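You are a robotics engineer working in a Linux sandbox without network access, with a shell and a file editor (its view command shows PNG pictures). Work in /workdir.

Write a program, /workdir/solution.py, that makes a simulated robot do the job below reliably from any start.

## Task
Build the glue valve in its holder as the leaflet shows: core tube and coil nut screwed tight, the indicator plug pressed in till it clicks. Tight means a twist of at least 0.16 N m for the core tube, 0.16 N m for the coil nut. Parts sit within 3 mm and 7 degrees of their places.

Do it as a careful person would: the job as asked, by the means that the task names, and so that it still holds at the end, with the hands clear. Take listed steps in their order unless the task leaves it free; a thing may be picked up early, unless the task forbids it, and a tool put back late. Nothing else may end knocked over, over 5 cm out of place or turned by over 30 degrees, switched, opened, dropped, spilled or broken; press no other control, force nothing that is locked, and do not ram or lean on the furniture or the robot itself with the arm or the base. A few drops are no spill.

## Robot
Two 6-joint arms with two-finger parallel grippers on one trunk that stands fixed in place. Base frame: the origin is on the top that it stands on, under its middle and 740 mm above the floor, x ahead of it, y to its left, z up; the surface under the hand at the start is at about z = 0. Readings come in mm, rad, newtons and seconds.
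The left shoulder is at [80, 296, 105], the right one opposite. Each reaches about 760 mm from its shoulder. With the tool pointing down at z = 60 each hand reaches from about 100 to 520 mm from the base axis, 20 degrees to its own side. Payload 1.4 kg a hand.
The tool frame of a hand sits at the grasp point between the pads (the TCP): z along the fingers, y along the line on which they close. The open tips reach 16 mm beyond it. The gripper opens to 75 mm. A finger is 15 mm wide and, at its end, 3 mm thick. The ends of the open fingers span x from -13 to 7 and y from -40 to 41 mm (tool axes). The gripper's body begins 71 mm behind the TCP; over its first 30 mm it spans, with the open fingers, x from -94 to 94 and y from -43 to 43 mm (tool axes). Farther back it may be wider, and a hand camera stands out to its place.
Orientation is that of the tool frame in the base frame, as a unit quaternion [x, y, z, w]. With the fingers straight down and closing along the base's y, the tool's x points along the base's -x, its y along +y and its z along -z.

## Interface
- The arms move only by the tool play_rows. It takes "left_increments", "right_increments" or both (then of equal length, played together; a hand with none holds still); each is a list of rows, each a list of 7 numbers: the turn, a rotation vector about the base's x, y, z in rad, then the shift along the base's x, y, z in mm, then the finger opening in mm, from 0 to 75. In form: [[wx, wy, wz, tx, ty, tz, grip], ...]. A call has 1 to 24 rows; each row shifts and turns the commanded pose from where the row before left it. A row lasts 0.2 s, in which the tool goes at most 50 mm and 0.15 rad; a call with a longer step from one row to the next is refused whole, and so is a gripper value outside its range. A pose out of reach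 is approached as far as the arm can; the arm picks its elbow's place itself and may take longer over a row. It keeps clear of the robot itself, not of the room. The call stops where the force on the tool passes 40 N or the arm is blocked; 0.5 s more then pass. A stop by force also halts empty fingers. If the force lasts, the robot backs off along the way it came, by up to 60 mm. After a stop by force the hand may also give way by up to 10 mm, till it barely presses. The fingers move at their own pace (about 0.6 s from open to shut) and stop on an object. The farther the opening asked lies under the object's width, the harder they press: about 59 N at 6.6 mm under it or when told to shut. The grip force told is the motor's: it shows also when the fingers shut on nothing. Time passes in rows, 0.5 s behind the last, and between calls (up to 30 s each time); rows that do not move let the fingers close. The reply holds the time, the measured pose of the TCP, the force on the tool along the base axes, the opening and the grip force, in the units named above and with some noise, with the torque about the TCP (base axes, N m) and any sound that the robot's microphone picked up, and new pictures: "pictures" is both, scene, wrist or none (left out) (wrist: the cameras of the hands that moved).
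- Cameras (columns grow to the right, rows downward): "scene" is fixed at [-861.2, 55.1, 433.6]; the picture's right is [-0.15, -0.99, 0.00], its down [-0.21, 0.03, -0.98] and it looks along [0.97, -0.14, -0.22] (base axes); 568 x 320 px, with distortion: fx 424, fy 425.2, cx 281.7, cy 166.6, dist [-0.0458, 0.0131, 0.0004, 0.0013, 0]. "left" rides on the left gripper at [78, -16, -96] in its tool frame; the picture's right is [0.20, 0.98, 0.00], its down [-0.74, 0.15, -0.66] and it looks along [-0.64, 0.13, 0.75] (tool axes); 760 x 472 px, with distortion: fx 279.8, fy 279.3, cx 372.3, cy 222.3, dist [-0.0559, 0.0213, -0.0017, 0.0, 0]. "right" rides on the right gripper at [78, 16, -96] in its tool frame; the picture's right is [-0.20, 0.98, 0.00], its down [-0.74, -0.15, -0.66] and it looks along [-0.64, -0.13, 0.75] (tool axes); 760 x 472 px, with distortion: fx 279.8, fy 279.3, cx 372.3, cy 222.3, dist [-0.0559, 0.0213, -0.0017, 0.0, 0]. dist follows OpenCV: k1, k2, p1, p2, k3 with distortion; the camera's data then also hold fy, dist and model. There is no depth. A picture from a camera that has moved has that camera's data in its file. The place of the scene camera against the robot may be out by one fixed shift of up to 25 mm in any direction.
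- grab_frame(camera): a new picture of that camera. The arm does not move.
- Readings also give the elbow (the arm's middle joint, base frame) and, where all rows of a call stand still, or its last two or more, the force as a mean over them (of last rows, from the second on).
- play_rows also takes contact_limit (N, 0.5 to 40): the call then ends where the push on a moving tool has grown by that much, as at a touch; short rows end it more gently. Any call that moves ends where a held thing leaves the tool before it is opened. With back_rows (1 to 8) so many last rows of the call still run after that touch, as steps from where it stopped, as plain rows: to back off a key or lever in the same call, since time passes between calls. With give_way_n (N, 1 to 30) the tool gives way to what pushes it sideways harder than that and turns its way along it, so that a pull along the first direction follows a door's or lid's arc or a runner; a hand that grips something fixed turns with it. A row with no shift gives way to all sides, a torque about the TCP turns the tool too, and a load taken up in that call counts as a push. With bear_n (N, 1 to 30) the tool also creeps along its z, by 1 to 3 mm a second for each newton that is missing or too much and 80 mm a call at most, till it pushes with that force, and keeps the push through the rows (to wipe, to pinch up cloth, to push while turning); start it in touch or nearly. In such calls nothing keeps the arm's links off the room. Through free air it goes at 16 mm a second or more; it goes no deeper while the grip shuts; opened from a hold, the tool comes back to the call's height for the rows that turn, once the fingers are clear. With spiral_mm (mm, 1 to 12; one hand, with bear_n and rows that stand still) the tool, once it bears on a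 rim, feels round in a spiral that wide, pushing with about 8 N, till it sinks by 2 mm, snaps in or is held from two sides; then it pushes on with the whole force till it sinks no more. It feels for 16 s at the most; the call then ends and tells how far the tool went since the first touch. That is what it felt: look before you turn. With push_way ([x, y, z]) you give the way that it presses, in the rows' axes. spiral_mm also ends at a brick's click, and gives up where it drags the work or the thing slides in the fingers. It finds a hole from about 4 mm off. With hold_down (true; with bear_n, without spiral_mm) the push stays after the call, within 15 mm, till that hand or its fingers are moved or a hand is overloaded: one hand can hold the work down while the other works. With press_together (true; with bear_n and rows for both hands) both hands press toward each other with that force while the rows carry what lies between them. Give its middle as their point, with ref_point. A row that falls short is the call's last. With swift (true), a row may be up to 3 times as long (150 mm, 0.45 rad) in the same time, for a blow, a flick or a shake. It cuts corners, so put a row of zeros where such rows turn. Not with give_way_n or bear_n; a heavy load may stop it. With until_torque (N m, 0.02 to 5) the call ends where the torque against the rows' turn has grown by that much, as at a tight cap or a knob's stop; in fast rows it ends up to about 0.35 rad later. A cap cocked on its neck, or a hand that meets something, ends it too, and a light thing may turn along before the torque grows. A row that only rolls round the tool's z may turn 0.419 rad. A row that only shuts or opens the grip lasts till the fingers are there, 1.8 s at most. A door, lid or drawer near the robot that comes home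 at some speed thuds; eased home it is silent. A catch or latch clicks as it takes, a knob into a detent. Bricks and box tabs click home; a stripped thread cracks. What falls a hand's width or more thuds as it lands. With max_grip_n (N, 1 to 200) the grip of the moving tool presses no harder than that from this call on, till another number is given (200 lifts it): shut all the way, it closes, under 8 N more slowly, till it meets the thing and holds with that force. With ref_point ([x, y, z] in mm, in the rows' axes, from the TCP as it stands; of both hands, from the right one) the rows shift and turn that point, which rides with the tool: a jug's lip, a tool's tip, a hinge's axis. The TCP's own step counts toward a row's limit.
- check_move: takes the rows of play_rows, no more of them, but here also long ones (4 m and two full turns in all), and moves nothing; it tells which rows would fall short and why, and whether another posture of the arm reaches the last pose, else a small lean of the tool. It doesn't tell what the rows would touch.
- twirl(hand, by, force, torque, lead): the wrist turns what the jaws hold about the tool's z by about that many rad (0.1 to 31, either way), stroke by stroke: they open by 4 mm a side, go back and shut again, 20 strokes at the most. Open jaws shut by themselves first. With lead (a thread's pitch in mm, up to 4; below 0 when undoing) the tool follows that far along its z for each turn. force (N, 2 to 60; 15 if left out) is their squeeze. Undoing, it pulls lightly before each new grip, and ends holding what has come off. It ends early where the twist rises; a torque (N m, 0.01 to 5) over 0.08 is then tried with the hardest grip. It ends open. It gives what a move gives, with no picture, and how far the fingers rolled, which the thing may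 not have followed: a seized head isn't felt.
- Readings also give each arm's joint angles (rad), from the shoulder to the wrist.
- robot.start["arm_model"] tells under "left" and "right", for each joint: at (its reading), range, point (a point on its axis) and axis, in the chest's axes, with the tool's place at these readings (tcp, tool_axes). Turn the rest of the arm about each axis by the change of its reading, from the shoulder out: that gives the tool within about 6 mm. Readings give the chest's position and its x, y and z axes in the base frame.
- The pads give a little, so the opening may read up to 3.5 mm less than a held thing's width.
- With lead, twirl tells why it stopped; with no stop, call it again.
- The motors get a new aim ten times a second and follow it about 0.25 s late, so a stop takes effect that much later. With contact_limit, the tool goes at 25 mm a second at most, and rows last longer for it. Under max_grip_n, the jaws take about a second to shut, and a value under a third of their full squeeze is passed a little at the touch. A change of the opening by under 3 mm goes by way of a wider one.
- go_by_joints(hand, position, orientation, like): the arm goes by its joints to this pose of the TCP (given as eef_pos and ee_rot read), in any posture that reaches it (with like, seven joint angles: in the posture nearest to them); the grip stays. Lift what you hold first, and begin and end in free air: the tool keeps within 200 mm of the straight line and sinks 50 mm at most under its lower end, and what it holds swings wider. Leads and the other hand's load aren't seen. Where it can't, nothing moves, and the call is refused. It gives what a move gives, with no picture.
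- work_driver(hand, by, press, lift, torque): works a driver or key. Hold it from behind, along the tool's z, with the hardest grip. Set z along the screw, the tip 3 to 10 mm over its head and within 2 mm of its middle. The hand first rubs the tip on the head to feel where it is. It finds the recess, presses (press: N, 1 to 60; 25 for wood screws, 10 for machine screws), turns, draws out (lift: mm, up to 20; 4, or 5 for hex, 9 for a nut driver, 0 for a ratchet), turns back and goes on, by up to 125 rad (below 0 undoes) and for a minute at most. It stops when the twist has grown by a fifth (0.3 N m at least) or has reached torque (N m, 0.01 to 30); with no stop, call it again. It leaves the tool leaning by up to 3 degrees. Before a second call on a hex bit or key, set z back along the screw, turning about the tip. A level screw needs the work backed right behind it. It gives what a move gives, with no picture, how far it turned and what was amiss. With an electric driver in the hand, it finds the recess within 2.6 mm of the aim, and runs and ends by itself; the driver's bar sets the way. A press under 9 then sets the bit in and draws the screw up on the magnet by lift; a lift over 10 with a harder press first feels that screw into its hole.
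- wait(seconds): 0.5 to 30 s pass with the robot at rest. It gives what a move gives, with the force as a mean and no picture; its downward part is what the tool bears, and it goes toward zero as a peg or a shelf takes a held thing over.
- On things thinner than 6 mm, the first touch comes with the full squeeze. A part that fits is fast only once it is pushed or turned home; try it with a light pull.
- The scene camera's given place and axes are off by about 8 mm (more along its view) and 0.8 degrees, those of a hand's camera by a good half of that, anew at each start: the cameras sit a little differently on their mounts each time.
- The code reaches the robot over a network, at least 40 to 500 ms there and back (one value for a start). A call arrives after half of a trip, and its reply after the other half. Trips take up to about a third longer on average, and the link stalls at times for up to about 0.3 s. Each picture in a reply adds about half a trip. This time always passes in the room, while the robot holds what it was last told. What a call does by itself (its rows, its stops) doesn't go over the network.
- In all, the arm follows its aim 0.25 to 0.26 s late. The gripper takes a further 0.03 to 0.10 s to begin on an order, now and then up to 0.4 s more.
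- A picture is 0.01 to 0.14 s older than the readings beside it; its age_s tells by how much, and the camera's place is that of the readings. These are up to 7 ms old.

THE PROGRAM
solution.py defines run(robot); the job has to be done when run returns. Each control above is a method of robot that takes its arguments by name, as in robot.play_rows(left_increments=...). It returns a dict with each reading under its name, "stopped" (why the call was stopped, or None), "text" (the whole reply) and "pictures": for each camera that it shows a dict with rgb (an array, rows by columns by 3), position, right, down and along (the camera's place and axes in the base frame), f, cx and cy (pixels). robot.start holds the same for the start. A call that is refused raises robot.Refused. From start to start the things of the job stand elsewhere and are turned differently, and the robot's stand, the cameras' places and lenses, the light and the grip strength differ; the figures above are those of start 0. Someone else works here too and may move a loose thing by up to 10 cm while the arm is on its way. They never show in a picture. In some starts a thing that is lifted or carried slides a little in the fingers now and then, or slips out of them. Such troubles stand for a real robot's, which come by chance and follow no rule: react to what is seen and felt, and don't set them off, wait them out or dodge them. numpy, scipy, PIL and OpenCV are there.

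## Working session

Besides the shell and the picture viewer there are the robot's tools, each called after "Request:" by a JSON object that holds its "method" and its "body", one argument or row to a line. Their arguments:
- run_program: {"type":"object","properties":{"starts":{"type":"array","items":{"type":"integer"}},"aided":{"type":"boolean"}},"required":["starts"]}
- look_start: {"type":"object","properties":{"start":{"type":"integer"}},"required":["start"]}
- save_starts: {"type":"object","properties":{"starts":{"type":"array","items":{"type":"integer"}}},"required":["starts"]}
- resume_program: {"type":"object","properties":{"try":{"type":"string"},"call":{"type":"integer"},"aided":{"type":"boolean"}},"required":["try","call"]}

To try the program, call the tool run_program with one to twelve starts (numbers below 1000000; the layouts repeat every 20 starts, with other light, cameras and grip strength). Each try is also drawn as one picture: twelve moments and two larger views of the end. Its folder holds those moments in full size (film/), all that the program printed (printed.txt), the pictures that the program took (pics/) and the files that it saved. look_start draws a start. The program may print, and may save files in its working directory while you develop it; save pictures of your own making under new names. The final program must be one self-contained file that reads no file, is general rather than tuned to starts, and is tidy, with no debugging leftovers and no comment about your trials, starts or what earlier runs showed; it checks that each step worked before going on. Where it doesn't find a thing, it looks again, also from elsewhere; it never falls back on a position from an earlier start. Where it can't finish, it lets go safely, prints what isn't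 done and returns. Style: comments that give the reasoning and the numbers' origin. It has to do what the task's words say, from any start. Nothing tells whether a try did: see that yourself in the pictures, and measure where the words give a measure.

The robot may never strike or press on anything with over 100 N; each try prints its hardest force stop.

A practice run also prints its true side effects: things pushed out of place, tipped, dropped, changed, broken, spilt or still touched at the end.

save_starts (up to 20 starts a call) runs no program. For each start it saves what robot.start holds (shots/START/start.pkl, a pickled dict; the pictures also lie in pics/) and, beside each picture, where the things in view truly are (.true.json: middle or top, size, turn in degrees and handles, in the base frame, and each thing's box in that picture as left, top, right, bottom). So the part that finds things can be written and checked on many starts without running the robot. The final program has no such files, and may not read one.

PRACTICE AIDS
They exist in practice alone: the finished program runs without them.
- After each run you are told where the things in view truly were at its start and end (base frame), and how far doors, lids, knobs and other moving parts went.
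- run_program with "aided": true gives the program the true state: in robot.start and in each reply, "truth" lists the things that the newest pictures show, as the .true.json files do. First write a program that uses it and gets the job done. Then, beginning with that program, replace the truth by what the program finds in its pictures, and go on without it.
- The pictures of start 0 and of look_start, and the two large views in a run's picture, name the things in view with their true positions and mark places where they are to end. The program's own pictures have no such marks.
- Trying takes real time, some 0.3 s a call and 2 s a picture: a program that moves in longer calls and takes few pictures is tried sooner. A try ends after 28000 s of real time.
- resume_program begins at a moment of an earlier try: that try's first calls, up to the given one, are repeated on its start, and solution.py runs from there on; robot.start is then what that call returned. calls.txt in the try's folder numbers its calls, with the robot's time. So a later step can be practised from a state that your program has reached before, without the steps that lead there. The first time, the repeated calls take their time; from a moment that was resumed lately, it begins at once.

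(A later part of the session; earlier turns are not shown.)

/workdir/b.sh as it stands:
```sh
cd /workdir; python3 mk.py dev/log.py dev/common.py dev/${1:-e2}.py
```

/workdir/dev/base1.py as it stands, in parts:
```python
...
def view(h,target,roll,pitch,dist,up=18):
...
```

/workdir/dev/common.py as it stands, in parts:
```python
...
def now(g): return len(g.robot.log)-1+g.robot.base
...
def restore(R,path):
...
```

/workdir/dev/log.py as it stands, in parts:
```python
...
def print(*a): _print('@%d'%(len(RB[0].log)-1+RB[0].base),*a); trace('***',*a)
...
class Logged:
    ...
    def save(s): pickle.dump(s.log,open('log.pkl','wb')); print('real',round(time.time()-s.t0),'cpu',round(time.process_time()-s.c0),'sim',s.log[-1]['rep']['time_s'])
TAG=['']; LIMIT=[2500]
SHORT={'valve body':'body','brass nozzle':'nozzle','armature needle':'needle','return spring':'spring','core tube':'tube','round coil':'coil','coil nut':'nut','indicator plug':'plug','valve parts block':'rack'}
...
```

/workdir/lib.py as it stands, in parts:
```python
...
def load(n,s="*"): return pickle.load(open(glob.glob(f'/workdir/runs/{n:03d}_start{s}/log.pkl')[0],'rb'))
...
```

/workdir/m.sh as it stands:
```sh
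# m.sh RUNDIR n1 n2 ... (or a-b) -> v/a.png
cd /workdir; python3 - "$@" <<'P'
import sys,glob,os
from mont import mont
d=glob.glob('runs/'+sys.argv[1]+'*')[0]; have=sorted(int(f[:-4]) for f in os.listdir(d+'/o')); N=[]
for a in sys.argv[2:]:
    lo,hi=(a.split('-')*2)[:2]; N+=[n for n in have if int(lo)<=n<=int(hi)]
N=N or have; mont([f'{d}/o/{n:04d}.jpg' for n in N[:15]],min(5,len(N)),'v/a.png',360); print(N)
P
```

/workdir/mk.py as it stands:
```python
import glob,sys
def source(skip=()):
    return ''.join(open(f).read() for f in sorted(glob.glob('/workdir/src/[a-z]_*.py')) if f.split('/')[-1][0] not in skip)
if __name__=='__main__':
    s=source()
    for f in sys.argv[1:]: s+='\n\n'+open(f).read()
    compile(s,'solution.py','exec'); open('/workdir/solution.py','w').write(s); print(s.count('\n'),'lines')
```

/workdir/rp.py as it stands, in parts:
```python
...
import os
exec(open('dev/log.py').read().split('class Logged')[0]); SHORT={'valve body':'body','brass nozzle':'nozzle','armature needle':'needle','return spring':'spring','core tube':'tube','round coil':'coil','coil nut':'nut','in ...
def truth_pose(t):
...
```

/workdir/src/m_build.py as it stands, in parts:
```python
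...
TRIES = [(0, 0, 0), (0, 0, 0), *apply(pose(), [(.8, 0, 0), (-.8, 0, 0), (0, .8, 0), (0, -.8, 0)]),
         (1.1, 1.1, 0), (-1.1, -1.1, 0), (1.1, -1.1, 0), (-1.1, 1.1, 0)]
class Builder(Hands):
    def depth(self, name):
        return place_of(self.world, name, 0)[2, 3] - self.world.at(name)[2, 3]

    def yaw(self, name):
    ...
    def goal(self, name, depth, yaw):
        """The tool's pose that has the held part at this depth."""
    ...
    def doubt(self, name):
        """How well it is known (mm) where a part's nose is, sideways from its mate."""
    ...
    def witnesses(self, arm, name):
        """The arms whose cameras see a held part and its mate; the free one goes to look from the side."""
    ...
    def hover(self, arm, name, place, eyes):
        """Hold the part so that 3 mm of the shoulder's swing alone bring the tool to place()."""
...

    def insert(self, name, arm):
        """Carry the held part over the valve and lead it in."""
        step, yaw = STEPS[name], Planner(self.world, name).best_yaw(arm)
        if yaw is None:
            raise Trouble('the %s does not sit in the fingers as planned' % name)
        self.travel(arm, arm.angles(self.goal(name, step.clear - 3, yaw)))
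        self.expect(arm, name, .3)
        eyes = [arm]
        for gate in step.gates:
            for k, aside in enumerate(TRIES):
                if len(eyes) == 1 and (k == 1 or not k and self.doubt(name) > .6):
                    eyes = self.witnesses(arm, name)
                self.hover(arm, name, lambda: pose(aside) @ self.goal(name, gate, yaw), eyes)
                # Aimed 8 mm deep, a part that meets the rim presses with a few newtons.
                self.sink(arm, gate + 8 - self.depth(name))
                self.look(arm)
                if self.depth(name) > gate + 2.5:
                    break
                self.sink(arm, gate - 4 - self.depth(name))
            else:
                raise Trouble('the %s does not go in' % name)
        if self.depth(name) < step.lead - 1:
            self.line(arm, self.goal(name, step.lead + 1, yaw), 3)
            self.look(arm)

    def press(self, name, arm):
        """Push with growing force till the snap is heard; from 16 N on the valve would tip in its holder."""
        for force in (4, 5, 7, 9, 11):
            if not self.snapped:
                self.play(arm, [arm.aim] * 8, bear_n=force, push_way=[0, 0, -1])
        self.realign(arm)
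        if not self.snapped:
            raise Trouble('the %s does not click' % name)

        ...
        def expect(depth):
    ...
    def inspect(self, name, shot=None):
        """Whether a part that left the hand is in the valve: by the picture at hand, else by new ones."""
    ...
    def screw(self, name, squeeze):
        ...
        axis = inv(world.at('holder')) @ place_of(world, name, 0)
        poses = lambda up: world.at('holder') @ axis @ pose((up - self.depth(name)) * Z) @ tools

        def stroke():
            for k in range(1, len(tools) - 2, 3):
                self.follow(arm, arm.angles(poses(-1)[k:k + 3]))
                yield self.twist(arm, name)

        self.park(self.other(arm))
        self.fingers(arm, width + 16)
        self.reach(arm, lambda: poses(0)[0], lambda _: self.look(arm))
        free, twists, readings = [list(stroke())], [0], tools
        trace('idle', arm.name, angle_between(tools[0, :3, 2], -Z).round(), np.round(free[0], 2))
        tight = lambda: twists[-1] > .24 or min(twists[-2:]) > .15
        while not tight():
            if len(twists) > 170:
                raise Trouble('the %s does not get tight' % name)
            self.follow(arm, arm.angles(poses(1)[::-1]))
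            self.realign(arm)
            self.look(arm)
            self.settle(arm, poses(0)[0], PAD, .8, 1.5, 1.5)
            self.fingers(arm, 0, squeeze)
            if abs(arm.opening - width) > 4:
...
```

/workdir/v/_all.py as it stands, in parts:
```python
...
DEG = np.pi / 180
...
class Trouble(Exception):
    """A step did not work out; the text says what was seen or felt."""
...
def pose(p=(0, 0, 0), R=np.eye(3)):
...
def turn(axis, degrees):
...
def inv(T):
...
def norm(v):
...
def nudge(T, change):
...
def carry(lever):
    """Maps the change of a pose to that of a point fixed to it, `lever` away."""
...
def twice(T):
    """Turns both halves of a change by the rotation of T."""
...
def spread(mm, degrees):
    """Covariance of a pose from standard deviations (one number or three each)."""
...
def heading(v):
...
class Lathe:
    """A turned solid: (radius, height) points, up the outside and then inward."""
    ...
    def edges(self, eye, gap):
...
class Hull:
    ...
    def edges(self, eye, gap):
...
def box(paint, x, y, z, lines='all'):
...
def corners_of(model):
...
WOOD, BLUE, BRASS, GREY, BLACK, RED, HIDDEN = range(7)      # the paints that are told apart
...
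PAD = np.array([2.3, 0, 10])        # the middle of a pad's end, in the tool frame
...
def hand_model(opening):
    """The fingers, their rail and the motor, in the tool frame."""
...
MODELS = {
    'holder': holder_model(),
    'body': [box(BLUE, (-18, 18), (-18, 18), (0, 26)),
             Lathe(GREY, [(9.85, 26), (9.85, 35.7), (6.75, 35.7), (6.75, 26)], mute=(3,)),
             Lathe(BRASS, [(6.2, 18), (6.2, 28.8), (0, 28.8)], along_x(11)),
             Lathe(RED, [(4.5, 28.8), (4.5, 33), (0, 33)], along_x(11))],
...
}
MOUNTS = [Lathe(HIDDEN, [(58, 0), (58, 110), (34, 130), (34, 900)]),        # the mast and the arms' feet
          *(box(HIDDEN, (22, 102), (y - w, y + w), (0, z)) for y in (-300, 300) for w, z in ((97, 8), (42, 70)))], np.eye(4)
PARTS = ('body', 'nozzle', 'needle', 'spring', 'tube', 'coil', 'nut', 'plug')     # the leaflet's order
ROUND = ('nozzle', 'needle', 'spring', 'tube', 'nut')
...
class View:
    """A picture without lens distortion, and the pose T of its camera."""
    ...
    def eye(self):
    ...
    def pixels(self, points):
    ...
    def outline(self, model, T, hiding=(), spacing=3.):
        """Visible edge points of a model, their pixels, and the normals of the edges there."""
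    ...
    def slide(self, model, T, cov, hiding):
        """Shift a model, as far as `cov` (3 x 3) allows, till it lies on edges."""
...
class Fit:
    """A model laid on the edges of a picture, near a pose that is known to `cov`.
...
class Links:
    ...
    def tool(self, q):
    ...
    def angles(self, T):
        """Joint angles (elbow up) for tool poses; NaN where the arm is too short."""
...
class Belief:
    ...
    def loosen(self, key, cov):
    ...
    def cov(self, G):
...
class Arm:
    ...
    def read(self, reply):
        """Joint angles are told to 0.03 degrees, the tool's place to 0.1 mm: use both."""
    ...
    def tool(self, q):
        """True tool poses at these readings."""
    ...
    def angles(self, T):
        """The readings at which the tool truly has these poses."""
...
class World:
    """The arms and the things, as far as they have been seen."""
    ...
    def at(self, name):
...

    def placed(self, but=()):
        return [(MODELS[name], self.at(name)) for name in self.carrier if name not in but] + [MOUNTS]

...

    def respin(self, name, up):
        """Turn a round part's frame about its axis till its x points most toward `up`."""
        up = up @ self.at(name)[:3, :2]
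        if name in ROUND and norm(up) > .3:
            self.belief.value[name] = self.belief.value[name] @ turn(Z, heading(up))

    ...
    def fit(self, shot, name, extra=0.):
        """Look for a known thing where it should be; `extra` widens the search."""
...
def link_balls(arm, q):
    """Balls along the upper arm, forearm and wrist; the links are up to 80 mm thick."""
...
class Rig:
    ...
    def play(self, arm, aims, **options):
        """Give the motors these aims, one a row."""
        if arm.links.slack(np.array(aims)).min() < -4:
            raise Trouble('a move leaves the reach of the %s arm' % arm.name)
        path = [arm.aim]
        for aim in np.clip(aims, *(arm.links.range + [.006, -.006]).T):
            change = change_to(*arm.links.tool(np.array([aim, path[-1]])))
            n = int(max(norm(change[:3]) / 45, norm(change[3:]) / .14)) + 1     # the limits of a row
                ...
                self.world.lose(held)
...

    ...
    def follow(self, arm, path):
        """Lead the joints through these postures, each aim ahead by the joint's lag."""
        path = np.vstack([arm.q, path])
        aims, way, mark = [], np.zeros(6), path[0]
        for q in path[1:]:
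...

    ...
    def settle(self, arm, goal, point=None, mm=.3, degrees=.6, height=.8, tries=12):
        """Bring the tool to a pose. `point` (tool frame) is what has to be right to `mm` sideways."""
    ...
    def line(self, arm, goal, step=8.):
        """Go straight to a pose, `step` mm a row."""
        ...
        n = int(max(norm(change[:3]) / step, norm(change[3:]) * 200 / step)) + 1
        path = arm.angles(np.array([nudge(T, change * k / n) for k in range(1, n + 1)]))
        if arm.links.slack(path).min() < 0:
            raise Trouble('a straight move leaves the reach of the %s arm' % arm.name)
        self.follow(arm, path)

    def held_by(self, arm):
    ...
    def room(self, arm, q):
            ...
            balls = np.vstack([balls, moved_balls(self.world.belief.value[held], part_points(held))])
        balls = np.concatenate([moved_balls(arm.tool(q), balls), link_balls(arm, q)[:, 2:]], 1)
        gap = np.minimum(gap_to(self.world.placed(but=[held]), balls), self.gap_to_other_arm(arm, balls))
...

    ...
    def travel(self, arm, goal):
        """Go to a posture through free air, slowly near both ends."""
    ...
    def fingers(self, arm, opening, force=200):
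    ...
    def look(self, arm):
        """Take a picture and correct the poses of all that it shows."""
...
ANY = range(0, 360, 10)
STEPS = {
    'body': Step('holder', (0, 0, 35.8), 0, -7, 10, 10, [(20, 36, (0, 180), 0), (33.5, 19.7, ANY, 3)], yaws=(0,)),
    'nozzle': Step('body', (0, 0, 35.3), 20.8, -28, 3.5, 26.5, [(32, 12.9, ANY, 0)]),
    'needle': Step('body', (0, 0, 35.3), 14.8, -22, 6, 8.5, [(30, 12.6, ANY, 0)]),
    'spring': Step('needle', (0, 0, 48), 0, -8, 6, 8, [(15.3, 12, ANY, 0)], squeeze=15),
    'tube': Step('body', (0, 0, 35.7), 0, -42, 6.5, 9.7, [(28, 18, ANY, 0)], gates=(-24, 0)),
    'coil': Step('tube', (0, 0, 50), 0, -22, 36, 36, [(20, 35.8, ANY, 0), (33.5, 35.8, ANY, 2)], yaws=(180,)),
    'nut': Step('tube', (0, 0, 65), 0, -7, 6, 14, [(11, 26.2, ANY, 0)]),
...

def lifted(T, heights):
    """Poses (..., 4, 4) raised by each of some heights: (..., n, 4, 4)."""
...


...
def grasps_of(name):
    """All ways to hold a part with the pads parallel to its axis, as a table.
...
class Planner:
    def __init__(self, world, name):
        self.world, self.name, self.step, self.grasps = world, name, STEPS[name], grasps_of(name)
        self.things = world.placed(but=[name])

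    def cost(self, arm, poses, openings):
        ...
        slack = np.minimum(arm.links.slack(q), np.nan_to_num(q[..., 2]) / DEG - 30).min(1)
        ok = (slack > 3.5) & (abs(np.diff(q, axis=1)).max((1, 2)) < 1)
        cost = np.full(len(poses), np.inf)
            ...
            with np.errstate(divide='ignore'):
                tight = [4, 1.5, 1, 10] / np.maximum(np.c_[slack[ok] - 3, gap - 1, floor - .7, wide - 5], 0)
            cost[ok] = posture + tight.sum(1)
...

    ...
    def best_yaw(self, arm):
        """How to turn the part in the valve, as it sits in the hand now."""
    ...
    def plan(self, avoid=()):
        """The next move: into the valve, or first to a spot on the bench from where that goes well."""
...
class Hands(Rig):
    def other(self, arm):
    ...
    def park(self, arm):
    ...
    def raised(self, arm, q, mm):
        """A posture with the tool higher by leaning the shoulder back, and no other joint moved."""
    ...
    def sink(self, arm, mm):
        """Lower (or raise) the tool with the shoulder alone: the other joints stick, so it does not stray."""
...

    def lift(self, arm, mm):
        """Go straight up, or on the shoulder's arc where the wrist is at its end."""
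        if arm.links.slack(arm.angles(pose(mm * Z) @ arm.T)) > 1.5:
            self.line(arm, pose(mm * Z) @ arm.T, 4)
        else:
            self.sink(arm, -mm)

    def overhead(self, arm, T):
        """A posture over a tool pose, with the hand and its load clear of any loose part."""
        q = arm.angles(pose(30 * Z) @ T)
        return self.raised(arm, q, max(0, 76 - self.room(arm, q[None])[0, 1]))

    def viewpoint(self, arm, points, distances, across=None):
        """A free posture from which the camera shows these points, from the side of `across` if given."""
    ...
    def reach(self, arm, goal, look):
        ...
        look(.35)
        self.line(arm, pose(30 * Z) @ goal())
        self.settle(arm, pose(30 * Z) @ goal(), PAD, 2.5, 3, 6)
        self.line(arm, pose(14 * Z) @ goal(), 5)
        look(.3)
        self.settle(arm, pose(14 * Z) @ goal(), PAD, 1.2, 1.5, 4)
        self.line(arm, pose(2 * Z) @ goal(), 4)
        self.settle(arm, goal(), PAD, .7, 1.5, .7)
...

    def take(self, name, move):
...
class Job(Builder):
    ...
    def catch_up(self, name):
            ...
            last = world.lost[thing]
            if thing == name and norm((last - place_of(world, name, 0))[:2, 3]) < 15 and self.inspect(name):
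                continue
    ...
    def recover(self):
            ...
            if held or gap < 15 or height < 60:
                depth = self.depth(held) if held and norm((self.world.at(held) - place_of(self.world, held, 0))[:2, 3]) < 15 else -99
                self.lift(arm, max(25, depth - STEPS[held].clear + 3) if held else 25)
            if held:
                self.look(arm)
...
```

View /workdir/v/a.png

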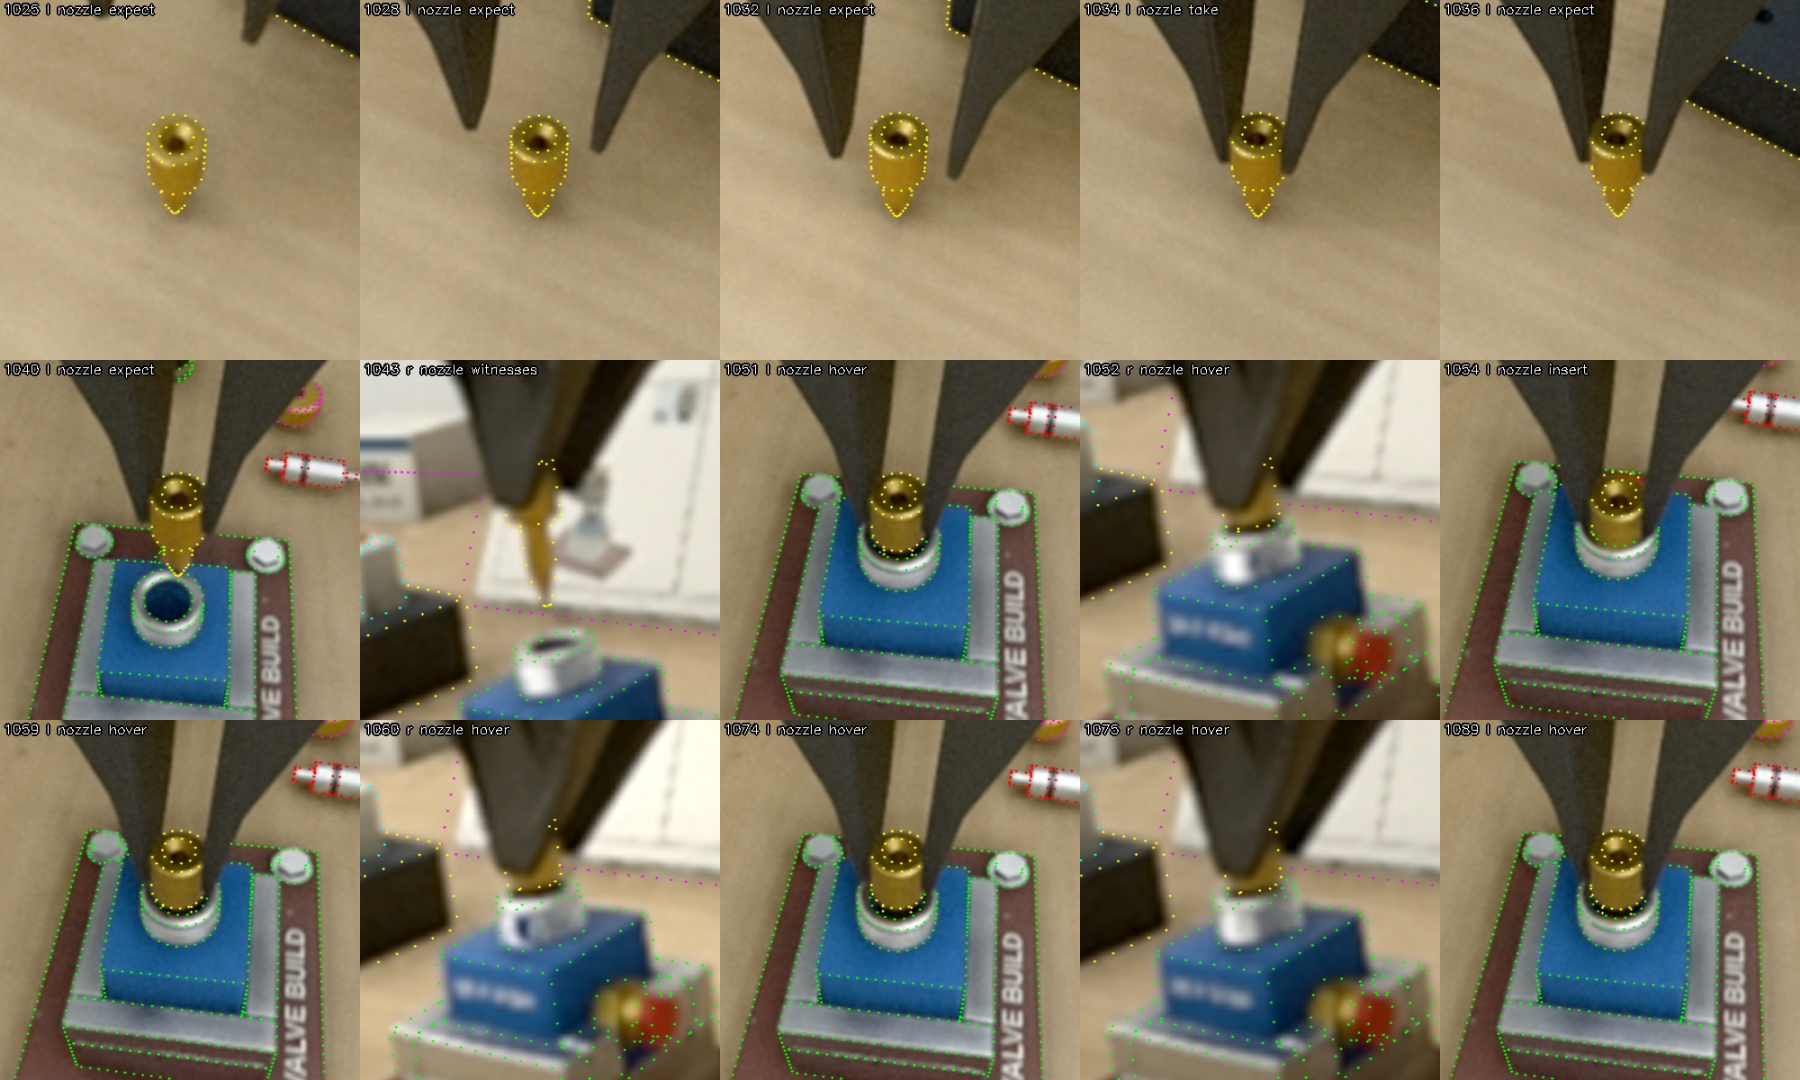

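```bash
cd /workdir
cat > ed.py <<'E'
def sub(f,a,b,n=1):
    p='/workdir/src/'+[x for x in __import__('os').listdir('/workdir/src') if x[0]==f and x.endswith('.py')][0] if len(f)==1 else f
    s=open(p).read(); assert s.count(a)>=1 and (n==0 or s.count(a)==n),(f,s.count(a),a[:70]); open(p,'w').write(s.replace(a,b))
E
python3 - <<'E'
from ed import sub
sub('d','''        """Shift a model, as far as `cov` (3 x 3) allows, till it lies on edges."""
        points, uv, n = self.outline(model, T, hiding, 4.)
        if len(uv) < 8:
            return T
''','''        """Shift a model, as far as `cov` (3 x 3) allows, till it lies on edges. Gives a score and the pose."""
        points, uv, n = self.outline(model, T, hiding, 4.)
        if len(uv) < 8:
            return -1, T
''')
sub('d','''        return pose(cov @ A.T @ inv(S) @ shifts[score.argmax()]) @ T
''','''        return score.max(), pose(cov @ A.T @ inv(S) @ shifts[score.argmax()]) @ T

    def search(self, model, T, cov, hiding):
        """The same for each step of the turn that is least known; a step moves the model's ends by 3 pixels."""
        corners = corners_of(model)
        middle = carry(T[:3, :3] @ corners.mean(0))[:3]
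        across = np.eye(3) - np.outer(T[:3, 2], T[:3, 2]) * all(isinstance(solid, Lathe) for solid in model)
        variances, axes = np.linalg.eigh(across @ cov[3:, 3:] @ across)
        sd = np.sqrt(variances[-1]) + 1e-9
        step = 3 * norm(T[:3, 3] - self.eye) / self.K[0, 0] / (np.ptp(corners, axis=0).max() / 2) / sd
        steps = step * np.arange(-int(2.5 / step), int(2.5 / step) + 1)
        way = cov[:, 3:] @ axes[:, -1] / sd * (len(steps) > 1)
        left = middle @ (cov - np.outer(way, way)) @ middle.T
        tried = [(*self.slide(model, nudge(T, k * way), left, hiding), k) for k in steps]
        return max(tried, key=lambda one: one[0] - one[2] ** 2 / 200)[1]
''')
sub('d','''        middle = carry(expected[:3, :3] @ corners_of(model).mean(0))[:3]
        self.T = view.slide(model, expected, middle @ cov @ middle.T, hiding)
''','''        self.T = view.search(model, expected, cov, hiding)
''')
sub('d',"for reach in (7, 5) * int(cov[5, 5] > (6 * DEG) ** 2) + (5, 3.5, 2.5, 1.5, 1.5):      # pixels","for reach in 5, 3.5, 2.5, 1.5, 1.5:         # pixels")
sub('g',"if slid.quality > max(1.3 * fit.quality, .35):","if slid.count >= 25 and slid.quality > max(1.3 * fit.quality, .38):")
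E
cat > y4.py <<'E'
from rp import *
def entries(run,s,lo,hi):
    L=load(run,s)
    for k in range(lo,hi+1):
        if 'world' in L[k]:
            val,car,camT,toolT,text,name=L[k]['world']; h=[h for h in L[k]['rep']['pictures']][0]; p=dict(L[k]['rep']['pictures'][h]); p['rgb']=cv2.imdecode(p['rgb'],1)
            yield k,L[k],View(p,camT),val,car,toolT,h,name
if __name__=='__main__':
  for s,lo,hi in (2,1519,1570),(1,240,316),(5,473,522),(2,46,90):
    for k,e,v,val,car,toolT,h,name in entries(29,s,lo,hi):
        if car[name] and car[name]!=h: continue
        T=toolT@val[name] if car[name] else val[name]; hid=[(hand_model(round(e['rep'][h+'_opening'])),toolT)]+[(MODELS[n],val[n]) for n in car if n!=name and not car[n]]
        t=[t for t in e['rep']['truth'] if SHORT.get(t['name'])==name][0]; out=[]; t0=time.time()
        for d,sd in (0,.3),(0,6),(8,6),(-8,6):
            f=Fit(v,MODELS[name],T@turn(Z,d),spread((1,1,.5),(.5,.5,sd)),hid); out+=[f'{(heading(f.T[:,0])-t["yaw"]+90)%180-90:5.1f} q{f.quality:.2f}']
        print(s,k,name,*out,round((time.time()-t0)/4,2))
E
python3 y4.py
```

```text
Traceback (most recent call last):
  File "/workdir/y4.py", line 16, in <module>
    print(s,k,name,*out,round((time.time()-t0)/4,2))
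    ~~~~~^^^^^^^^^^^^^^^^^^^^^^^^^^^^^^^^^^^^^^^^^^^
  File "<string>", line 5, in print
AttributeError: 'NoneType' object has no attribute 'log'
```

```bash
cd /workdir; sed -i "s/^exec(open('dev\/log.py').read().split('class Logged')\[0\]); //" rp.py; head -4 rp.py | cut -c1-80; python3 y4.py
```

```text
from lib import *
import os
SHORT={'valve body':'body','brass nozzle':'nozzle','armature needle':'needle','r
def truth_pose(t):
2 1522 coil  -8.1 q0.44   0.4 q0.50   0.5 q0.51  -1.5 q0.49 0.03
2 1525 coil  -8.3 q0.45  -1.6 q0.49  -1.4 q0.49  -1.8 q0.49 0.04
2 1540 coil  -8.2 q0.37  -0.9 q0.41  -0.8 q0.40  -1.1 q0.41 0.04
2 1545 coil  -7.2 q0.46  -2.3 q0.50  -2.2 q0.51  -2.4 q0.50 0.04
2 1547 coil  -7.1 q0.47  -2.4 q0.50  -1.5 q0.49  -2.6 q0.50 0.04
2 1550 coil  -6.7 q0.48  -2.5 q0.51  -2.3 q0.51  -2.8 q0.51 0.05
2 1558 coil  -6.2 q0.45  -1.9 q0.49  -1.7 q0.49  -2.1 q0.49 0.06
2 1562 coil  -6.6 q0.46  -2.2 q0.51  -2.1 q0.51  -2.4 q0.51 0.06
2 1565 coil  -6.5 q0.47  -1.9 q0.51  -1.7 q0.52  -2.3 q0.51 0.06
2 1567 coil  -7.1 q0.50  -1.9 q0.56  -1.8 q0.56  -2.0 q0.56 0.06
1 241 body   1.3 q0.42   1.3 q0.42   1.4 q0.42   0.9 q0.43 0.04
1 243 body   1.2 q0.43   0.9 q0.43   1.0 q0.43   0.8 q0.44 0.04
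1 247 body   0.5 q0.52   0.5 q0.52   0.4 q0.52   0.5 q0.52 0.03
1 255 body   0.6 q0.51   0.5 q0.51   0.6 q0.51   0.4 q0.51 0.03
1 258 body   0.6 q0.50   0.5 q0.50   0.6 q0.50   0.3 q0.50 0.03
1 263 body   0.5 q0.44   0.2 q0.44   0.4 q0.44   0.0 q0.44 0.03
1 265 body   0.6 q0.43   0.5 q0.44   0.6 q0.44   0.5 q0.43 0.03
1 267 body   0.4 q0.43   0.2 q0.43   0.4 q0.43   0.0 q0.43 0.04
1 271 body  -2.6 q0.37  -0.3 q0.42   0.2 q0.43  -0.7 q0.39 0.05
1 285 body  -3.3 q0.37  -0.9 q0.39  -0.2 q0.40  -0.4 q0.40 0.05
1 299 body  -2.9 q0.37   0.1 q0.40   0.2 q0.40  -0.2 q0.41 0.05
1 313 body  -2.9 q0.37   0.0 q0.40  -0.1 q0.39  -0.1 q0.40 0.05
1 315 body  -2.8 q0.36   0.6 q0.41   0.7 q0.42   0.4 q0.41 0.04
5 478 coil  -0.1 q0.57  -0.2 q0.57   0.1 q0.56  -0.3 q0.56 0.04
5 481 coil   0.3 q0.54   0.6 q0.53   0.7 q0.53   0.6 q0.54 0.04
5 486 coil   0.4 q0.53   0.5 q0.53   0.6 q0.53   0.5 q0.53 0.05
5 488 coil   0.6 q0.52   1.1 q0.52   1.1 q0.52   1.0 q0.52 0.05
5 490 coil   0.7 q0.53   1.1 q0.53   1.2 q0.53   1.0 q0.53 0.05
5 493 coil   0.6 q0.52   0.7 q0.52   0.9 q0.52   0.6 q0.52 0.06
5 506 coil   0.8 q0.52   1.1 q0.53   1.2 q0.52   1.0 q0.52 0.06
5 516 coil   0.1 q0.52   0.3 q0.52   0.3 q0.52   0.2 q0.52 0.06
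5 519 coil   0.1 q0.52   0.2 q0.52   0.4 q0.52   0.1 q0.52 0.07
5 521 coil   0.8 q0.54   1.1 q0.54   1.2 q0.54   1.0 q0.54 0.07
2 48 body   1.2 q0.57   1.6 q0.57   1.8 q0.56   1.3 q0.57 0.02
2 51 body   0.7 q0.62   0.5 q0.62   0.5 q0.63   0.4 q0.62 0.03
2 56 body   0.6 q0.59   0.3 q0.60   0.3 q0.59   0.3 q0.59 0.03
2 58 body   0.4 q0.55   0.1 q0.56   0.2 q0.56   0.1 q0.56 0.03
2 60 body   0.4 q0.54   0.2 q0.54   0.3 q0.54   0.2 q0.54 0.03
2 63 body  -0.5 q0.52  -0.3 q0.52  -0.2 q0.52  -0.4 q0.53 0.04
2 74 body   0.2 q0.54   0.2 q0.54   0.3 q0.54   0.2 q0.54 0.04
2 76 body   0.2 q0.47   0.2 q0.43   0.3 q0.44   0.1 q0.45 0.04
2 85 body  -0.5 q0.53  -0.4 q0.53  -0.4 q0.54  -0.5 q0.54 0.04
2 87 body  -0.5 q0.51   1.6 q0.43   2.0 q0.43  -0.9 q0.50 0.04
```

```bash
cd /workdir; python3 - <<'E'
from ed import sub
sub('c','''MOUNTS = [Lathe(HIDDEN, [(58, 0), (58, 110), (34, 130), (34, 900)]),        # the mast and the arms' feet
          *(box(HIDDEN, (22, 102), (y - w, y + w), (0, z)) for y in (-300, 300) for w, z in ((97, 8), (42, 70)))], np.eye(4)
''','''# The mast and the arms' feet, as thick as the robot's own guard takes them (asked with check_move).
MOUNTS = [Lathe(HIDDEN, [(62, 0), (62, 130), (34, 150), (34, 900)]),
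          *(Lathe(HIDDEN, [(76, 0), (76, 125), (0, 125)], pose((60, y, 0))) for y in (-300, 300)),
          *(box(HIDDEN, (22, 102), (y - 97, y + 97), (0, 8)) for y in (-300, 300))], np.eye(4)
''')
sub('j','link_balls(arm, q)[:, 2:]], 1)','link_balls(arm, q)[:, 3:]], 1)')
sub('j','''        path = arm.angles(np.array([nudge(T, change * k / n) for k in range(1, n + 1)]))
        if arm.links.slack(path).min() < 0:
            raise Trouble('a straight move leaves the reach of the %s arm' % arm.name)
        self.follow(arm, path)
''','''        self.follow(arm, arm.angles(np.array([nudge(T, change * k / n) for k in range(1, n + 1)])))
''')
sub('j','''        path = np.vstack([arm.q, path])
        aims, way''','''        if arm.links.slack(path).min() < -2:
            raise Trouble('a move leaves the reach of the %s arm' % arm.name)
        path = np.vstack([arm.q, path])
        aims, way''')
sub('j','''        if arm.links.slack(np.array(aims)).min() < -4:
            raise Trouble('a move leaves the reach of the %s arm' % arm.name)
        path = [arm.aim]
''','''        path = [arm.aim]
''')
sub('k','''    def __init__(self, world, name):
        self.world, self.name, self.step, self.grasps = world, name, STEPS[name], grasps_of(name)
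''','''    """Chooses arms and grasps for a part. `spent` (mm and degrees) is taken off the safety margins."""

    def __init__(self, world, name, spent=0):
        self.world, self.name, self.step, self.grasps, self.spent = world, name, STEPS[name], grasps_of(name), spent
''')
sub('k',"ok = (slack > 3.5) &","ok = (slack + self.spent > 3.5) &")
sub('k',"floor - .7, wide - 5], 0)","floor - .7, wide - 5] + self.spent, 0)")
sub('k',"(33.5, 35.8, ANY, 2)","(34.5, 35.8, ANY, 4)")
sub('k',"[(32, 12.9, ANY, 0)]","[(32.5, 12.9, ANY, 0)]")
sub('l','''    def lift(self, arm, mm):
        """Go straight up, or on the shoulder's arc where the wrist is at its end."""
        if arm.links.slack(arm.angles(pose(mm * Z) @ arm.T)) > 1.5:
            self.line(arm, pose(mm * Z) @ arm.T, 4)
        else:
            self.sink(arm, -mm)
''','''    def above(self, arm, T, mm):
        """A tool pose higher up: straight, or on the shoulder's arc where the wrist is at its end."""
        straight = pose(mm * Z) @ T
        return straight if arm.links.slack(arm.angles(straight)) > 2 else arm.tool(self.raised(arm, arm.angles(T), mm))

    def lift(self, arm, mm):
        """Go up; a held part that is in the valve comes out of it all the way."""
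        held = self.held_by(arm)
        if held and at_valve(self.world, held):
            mm = max(mm, depth_of(self.world, held) - STEPS[held].clear + 3)
        self.line(arm, self.above(arm, arm.T, mm), 4)
''')
sub('l',"q = arm.angles(pose(30 * Z) @ T)\n","q = arm.angles(self.above(arm, T, 30))\n")
sub('l','''            self.park(self.other(arm))
            view = self.viewpoint(arm, points, (190, 240, 310), across)
            if view is not None:
                self.fingers(arm, 75)
                self.travel(arm, view)
                return self.look(arm)
''','''            with contextlib.suppress(Trouble):
                self.park(self.other(arm))
                view = self.viewpoint(arm, points, (190, 240, 310), across)
                if view is not None:
                    self.fingers(arm, 75)
                    self.travel(arm, view)
                    return self.look(arm)
''')
sub('l','''        self.line(arm, pose(30 * Z) @ goal())
        self.settle(arm, pose(30 * Z) @ goal(), PAD, 2.5, 3, 6)
        self.line(arm, pose(14 * Z) @ goal(), 5)
        look(.3)
        self.settle(arm, pose(14 * Z) @ goal(), PAD, 1.2, 1.5, 4)
''','''        self.line(arm, self.above(arm, goal(), 30))
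        self.settle(arm, self.above(arm, goal(), 30), PAD, 2.5, 3, 6)
        self.line(arm, self.above(arm, goal(), 14), 5)
        look(.3)
        self.settle(arm, self.above(arm, goal(), 14), PAD, 1.2, 1.5, 4)
''')
sub('k','''def lifted(T, heights):''','''def depth_of(world, name):
    return place_of(world, name, 0)[2, 3] - world.at(name)[2, 3]


def at_valve(world, name):
    """Whether a part is on, in or over its place."""
    return norm((world.last_seen(name) - place_of(world, name, 0))[:2, 3]) < 15


def lifted(T, heights):''')
sub('g','''    def placed(self, but=()):''','''    def last_seen(self, name):
        return self.lost[name] if name in self.lost else self.at(name)

    def placed(self, but=()):''')
sub('m','''    def depth(self, name):
        return place_of(self.world, name, 0)[2, 3] - self.world.at(name)[2, 3]
''','''    def depth(self, name):
        return depth_of(self.world, name)
''')
a=open('src/m_build.py').read(); i=a.index('    def insert('); j=a.index('    def press(')
a=a[:i]+'''    def offer(self, arm, name, place, eyes):
        """Line a part up and lower it. Aimed 8 mm deep, it presses on a rim with a few newtons."""
        self.hover(arm, name, place, eyes)
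        self.sink(arm, (arm.T - place())[2, 3] + 8)

    def offer_corner(self, arm, attempt, eyes):
        """The body fits its pocket to about 0.3 mm and a degree, which is closer than a picture tells.

        Tilted by 5 degrees both ways it dips one corner in by 3 mm. Slid against the two walls
        there, it lines itself up. The corners away from the inlet come first.
        """
        def tilted(corner, depth, slide):
            T = place_of(self.world, 'body', depth) @ pose(slide * corner) @ turn(np.cross(Z, corner), 5)
            return T @ inv(self.world.belief.value['body'])

        slack = lambda corner: min(arm.links.slack(arm.angles(tilted(corner, -6, -2))), 4)
        corners = sorted((-X - Y, -X + Y, X - Y, X + Y), key=slack, reverse=True)
        corner = corners[attempt % max(sum(slack(corner) > 1 for corner in corners), 1)]
        self.hover(arm, 'body', lambda: tilted(corner, -3, -2), eyes)
        dip = self.raised(arm, arm.q, -np.linspace(0, -1 - self.depth('body'), 5)[1:])
        slide = arm.angles(np.array([tilted(corner, -1 + k / 6, k - 2) for k in range(1, 7)]))
        self.follow(arm, np.vstack([dip, slide, self.raised(arm, slide[-1], -np.arange(1., 9))]))

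    def insert(self, name, arm):
        """Carry the held part over the valve and lead it in."""
        world, step = self.world, STEPS[name]
        yaw = Planner(world, name, spent=2.5).best_yaw(arm)
        if yaw is None:
            raise Trouble('the %s does not sit in the fingers as planned' % name)
        self.travel(arm, arm.angles(self.goal(name, step.clear - 3, yaw)))
        world.may_have_turned(name, 3)
        self.expect(arm, name, .3)
        eyes = [arm]
        for gate in step.gates:
            for k, aside in enumerate(TRIES):
                if len(eyes) == 1 and (k == 1 or not k and self.doubt(name) > .6):
                    eyes = self.witnesses(arm, name)
                if name == 'body':
                    self.offer_corner(arm, k, eyes)
                else:
                    self.offer(arm, name, lambda: pose(aside) @ self.goal(name, gate, yaw), eyes)
                self.look(arm)
                if self.depth(name) > gate + min(2.5, step.lead / 2.3):
                    break
                self.sink(arm, gate - (7 if name == 'body' else 4) - self.depth(name))
            else:
                raise Trouble('the %s does not go in' % name)
        if self.depth(name) < step.lead - 1 or name == 'body':
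            self.line(arm, self.goal(name, step.lead + 1, yaw), 3)
            self.look(arm)

'''+a[j:]; open('src/m_build.py','w').write(a)
sub('g','''    def respin(self, name, up):''','''    def may_have_turned(self, name, degrees):
        """Allow for an unseen turn of a part about its own axis."""
        axes = twice(self.belief.value[name])
        self.belief.loosen(name, axes @ spread(0, (0, 0, degrees)) @ axes.T)

    def respin(self, name, up):''')
sub('n',"if thing == name and norm((last - place_of(world, name, 0))[:2, 3]) < 15 and self.inspect(name):","if thing == name and at_valve(world, name) and self.inspect(name):")
sub('n','''                depth = self.depth(held) if held and norm((self.world.at(held) - place_of(self.world, held, 0))[:2, 3]) < 15 else -99
                self.lift(arm, max(25, depth - STEPS[held].clear + 3) if held else 25)
''','''                self.lift(arm, 25)
''')
E
cat > dev/e5.py <<'E'
def run(robot):
    global place_of
    R=Logged(robot); path,last=open('/workdir/dev/resume.txt').read().split()
    try:
        g=restore(R,path); TAG[0]='body'; W=g.world; m=Planner(W,'body').plan(); g.take('body',m); arm=m.arm
        _p=place_of; E=[np.eye(4)]; oc=Builder.offer_corner
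        def offer(g,arm,k,eyes):
            global place_of
            place_of=lambda *a: _p(*a)@E[0]
            try: oc(g,arm,k+E[1],eyes)
            finally: place_of=_p
            E[2]+=1
        Builder.offer_corner=offer; Builder.witnesses=lambda g,arm,name:[arm]
        for x,y,yaw,k in (0,0,0,0),(0,0,2.5,0),(0,0,-2.5,0),(1,-1,1.5,1),(-1,1,-1.5,1),(1,1,0,2),(-1,-1,0,3):
            E[:]=pose((x,y,0))@turn(Z,yaw),k,0; n=now(g)
            g.insert('body',arm); t=R.truth['body']; print(x,y,yaw,k,'tries',E[2],'calls',now(g)-n,round(g.depth('body'),1),t['foot_top_z'][0],t['tilt'],t['yaw'])
            g.lift(arm,20)
    except Exception: print(traceback.format_exc()[-900:])
    R.save()
E
grep CHECKPOINT runs/029_start[12]/trace.txt | grep body; echo "/workdir/runs/029_start2/ck_body.pkl body" > dev/resume.txt; ./b.sh e5
```

```text
runs/029_start1/trace.txt:CHECKPOINT body 44
runs/029_start2/trace.txt:CHECKPOINT body 44
2095 lines
```

Request:
{"method": "resume_program", "body": {
  "try": "029_start2",
  "call": 44,
  "aided": true
}}

```text
start 2: the program ran to its end; ended at 754 s after 522 calls; force stops 0; side effects: gv body is still touched; picture: runs/031_start2/film.png
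truly, at the start (base frame, mm): valve body middle [281.0, 232.0, 18.0], turned -117.0 degrees; brass nozzle middle [377.0, 440.0, 17.0], turned 16.0 degrees; armature needle middle [316.0, 29.0, 6.0], turned 85.0 degrees; return spring middle [460.0, 344.0, 33.0], turned -99.0 degrees; round coil middle [408.0, -49.0, 18.0], turned 166.0 degrees; core tube middle [198.0, 145.0, 33.0], turned -53.0 degrees; coil nut middle [327.0, -13.0, 8.0], turned 8.0 degrees; indicator plug middle [453.0, 301.0, 39.0], turned -99.0 degrees; valve parts block middle [463.0, 366.0, 15.0], turned -99.0 degrees; clogged element middle [365.0, -510.0, 32.0], turned -90.0 degrees; leaflet middle [634.0, 130.0, 133.0], turned -90.0 degrees; grease tub middle [680.0, -200.0, 37.0], turned -90.0 degrees; shim carton middle [680.0, 550.0, 26.0], turned -90.0 degrees; filter cover middle [345.0, -710.0, 89.0], turned -90.0 degrees
truly, at the end (base frame, mm): valve body middle [378.0, 121.0, 62.0], turned -88.0 degrees; brass nozzle middle [377.0, 440.0, 17.0], turned 16.0 degrees; armature needle middle [316.0, 29.0, 6.0], turned 85.0 degrees; return spring middle [460.0, 344.0, 33.0], turned -99.0 degrees; round coil middle [408.0, -49.0, 18.0], turned 166.0 degrees; core tube middle [198.0, 145.0, 33.0], turned -53.0 degrees; coil nut middle [327.0, -13.0, 8.0], turned 8.0 degrees; indicator plug middle [453.0, 301.0, 39.0], turned -99.0 degrees; leaflet middle [634.0, 130.0, 133.0], turned -90.0 degrees; clogged element middle [365.0, -510.0, 32.0], turned -90.0 degrees; valve parts block middle [463.0, 366.0, 15.0], turned -99.0 degrees; filter cover middle [345.0, -710.0, 89.0], turned -90.0 degrees; grease tub middle [680.0, -200.0, 37.0], turned -90.0 degrees
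@112 0 0 0 0 tries 1 calls 49 9.9 26.0 1 -90.0
@566 Traceback (most recent call last):
  File "solution.py", line 2092, in run
    g.insert('body',arm); t=R.truth['body']; print(x,y,yaw,k,'tries',E[2],'calls',now(g)-n,round(g.depth('body'),1),t['foot_top_z'][0],t['tilt'],t['yaw'])
    ~~~~~~~~^^^^^^^^^^^^
  File "solution.py", line 1759, in insert
    raise Trouble('the %s does not go in' % name)
<run_path>.Trouble: the body does not go in

@566 real 611 cpu 20 sim 753.5
```

```bash
cd /workdir; cat runs/031*/printed.txt; grep insert runs/031*/trace.txt | cut -c1-180
```

```text
@112 0 0 0 0 tries 1 calls 49 9.9 26.0 1 -90.0
@566 Traceback (most recent call last):
  File "solution.py", line 2092, in run
    g.insert('body',arm); t=R.truth['body']; print(x,y,yaw,k,'tries',E[2],'calls',now(g)-n,round(g.depth('body'),1),t['foot_top_z'][0],t['tilt'],t['yaw'])
    ~~~~~~~~^^^^^^^^^^^^
  File "solution.py", line 1759, in insert
    raise Trouble('the %s does not go in' % name)
<run_path>.Trouble: the body does not go in

@566 real 611 cpu 20 sim 753.5
110 l insert body hol=0.63/1.3 bod=0.52/0.7 | xy [0.54 0.33] depth 4.8 sd [0.19 0.34 0.45] z 31.0 tilt 7.8 | true [373, 124, 50] foot 28 tilt 8 yaw -91
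112 l insert body hol=0.67/2.2 bod=0.50/0.6 | xy [-0.09  0.09] depth 9.9 sd [0.17 0.31 0.49] z 25.9 tilt 0.6 | true [375, 123, 44] foot 26 tilt 1 yaw -90
160 l insert body hol=0.55/1.2 bod=0.54/1.0 | xy [0.41 0.36] depth -0.5 sd [0.18 0.31 0.42] z 36.3 tilt 8.3 | true [373, 125, 56] foot 33 tilt 9 yaw -89
205 l insert body hol=0.60/2.0 bod=0.54/0.3 | xy [1.62 7.3 ] depth -3.5 sd [0.15 0.29 0.42] z 39.3 tilt 7.1 | true [384, 123, 59] foot 37 tilt 7 yaw -88
250 l insert body hol=0.59/1.8 bod=0.45/1.1 | xy [-0.77  0.35] depth -0.3 sd [0.17 0.22 0.43] z 36.2 tilt 9.0 | true [374, 122, 54] foot 31 tilt 9 yaw -87
295 l insert body hol=0.64/3.5 bod=0.49/0.8 | xy [-0.25 -0.91] depth -0.7 sd [0.15 0.22 0.43] z 36.6 tilt 8.8 | true [377, 122, 54] foot 32 tilt 8 yaw -88
340 l insert body hol=0.57/1.3 bod=0.55/0.7 | xy [0.09 0.4 ] depth -0.4 sd [0.16 0.27 0.38] z 36.2 tilt 8.2 | true [373, 125, 56] foot 33 tilt 9 yaw -89
385 l insert body hol=0.65/1.5 bod=0.51/0.4 | xy [ 2.32 -0.12] depth -0.6 sd [0.13 0.25 0.35] z 36.4 tilt 8.4 | true [377, 123, 56] foot 33 tilt 8 yaw -88
430 l insert body hol=0.59/1.8 bod=0.47/1.1 | xy [-0.85  0.44] depth -0.2 sd [0.16 0.21 0.41] z 36.0 tilt 8.9 | true [374, 122, 54] foot 31 tilt 9 yaw -87
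475 l insert body hol=0.65/3.4 bod=0.48/0.9 | xy [-0.28 -0.91] depth -0.7 sd [0.14 0.2  0.4 ] z 36.5 tilt 9.2 | true [377, 122, 54] foot 32 tilt 9 yaw -88
520 l insert body hol=0.57/1.0 bod=0.55/0.9 | xy [0.24 0.48] depth -0.2 sd [0.15 0.25 0.36] z 36.1 tilt 8.1 | true [374, 125, 56] foot 33 tilt 9 yaw -88
565 l insert body hol=0.63/1.3 bod=0.51/0.2 | xy [ 2.78 -0.12] depth -0.6 sd [0.13 0.23 0.33] z 36.5 tilt 8.3 | true [377, 122, 56] foot 33 tilt 8 yaw -88
    g.insert('body',arm); t=R.truth['body']; print(x,y,yaw,k,'tries',E[2],'calls',now(g)-n,round(g.depth('body'),1),t['foot_top_z'][0],t['tilt'],t['yaw'])
  File "solution.py", line 1759, in insert
```

```bash
cd /workdir; cat > y5.py <<'E'
from rp import *
L=load(int(sys.argv[1]),sys.argv[2]); W=World(L[0]['rep']) if 'arm_model' in L[0]['rep'] else World(load(29,2)[0]['rep'])
for k in range(int(sys.argv[3]),int(sys.argv[4])):
    e=L[k]
    if 'pulse' in e:
        h,q,aim,kick,w,q2,aim2=e['pulse']; print(k,'want',w/DEG,'got',(q2-q)/DEG,'q',(q/DEG).round(0),'sl',W.arms[h].links.slack(q).round(1))
    else: print(k,e['call'],e.get('play',[''])[-1])
E
python3 y5.py 31 2 18 66; ./m.sh 031 60-260
```

```text
[61, 63, 66, 80, 94, 108, 110, 112, 116, 130, 144, 158, 160, 175, 189, 203, 205, 220, 234, 248, 250]Traceback (most recent call last):
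  File "/workdir/y5.py", line 2, in <module>
    L=load(int(sys.argv[1]),sys.argv[2]); W=World(L[0]['rep']) if 'arm_model' in L[0]['rep'] else World(load(29,2)[0]['rep'])
                                            ~~~~~^^^^^^^^^^^^^
  File "/workdir/v/_all.py", line 709, in __init__
    self.arms = {name: Arm(name, start, self.belief) for name in HANDS}
                       ~~~^^^^^^^^^^^^^^^^^^^^^^^^^^
  File "/workdir/v/_all.py", line 605, in __init__
    picture = start['pictures'][name]
              ~~~~~~~~~~~~~~~~~^^^^^^
KeyError: 'right'
```

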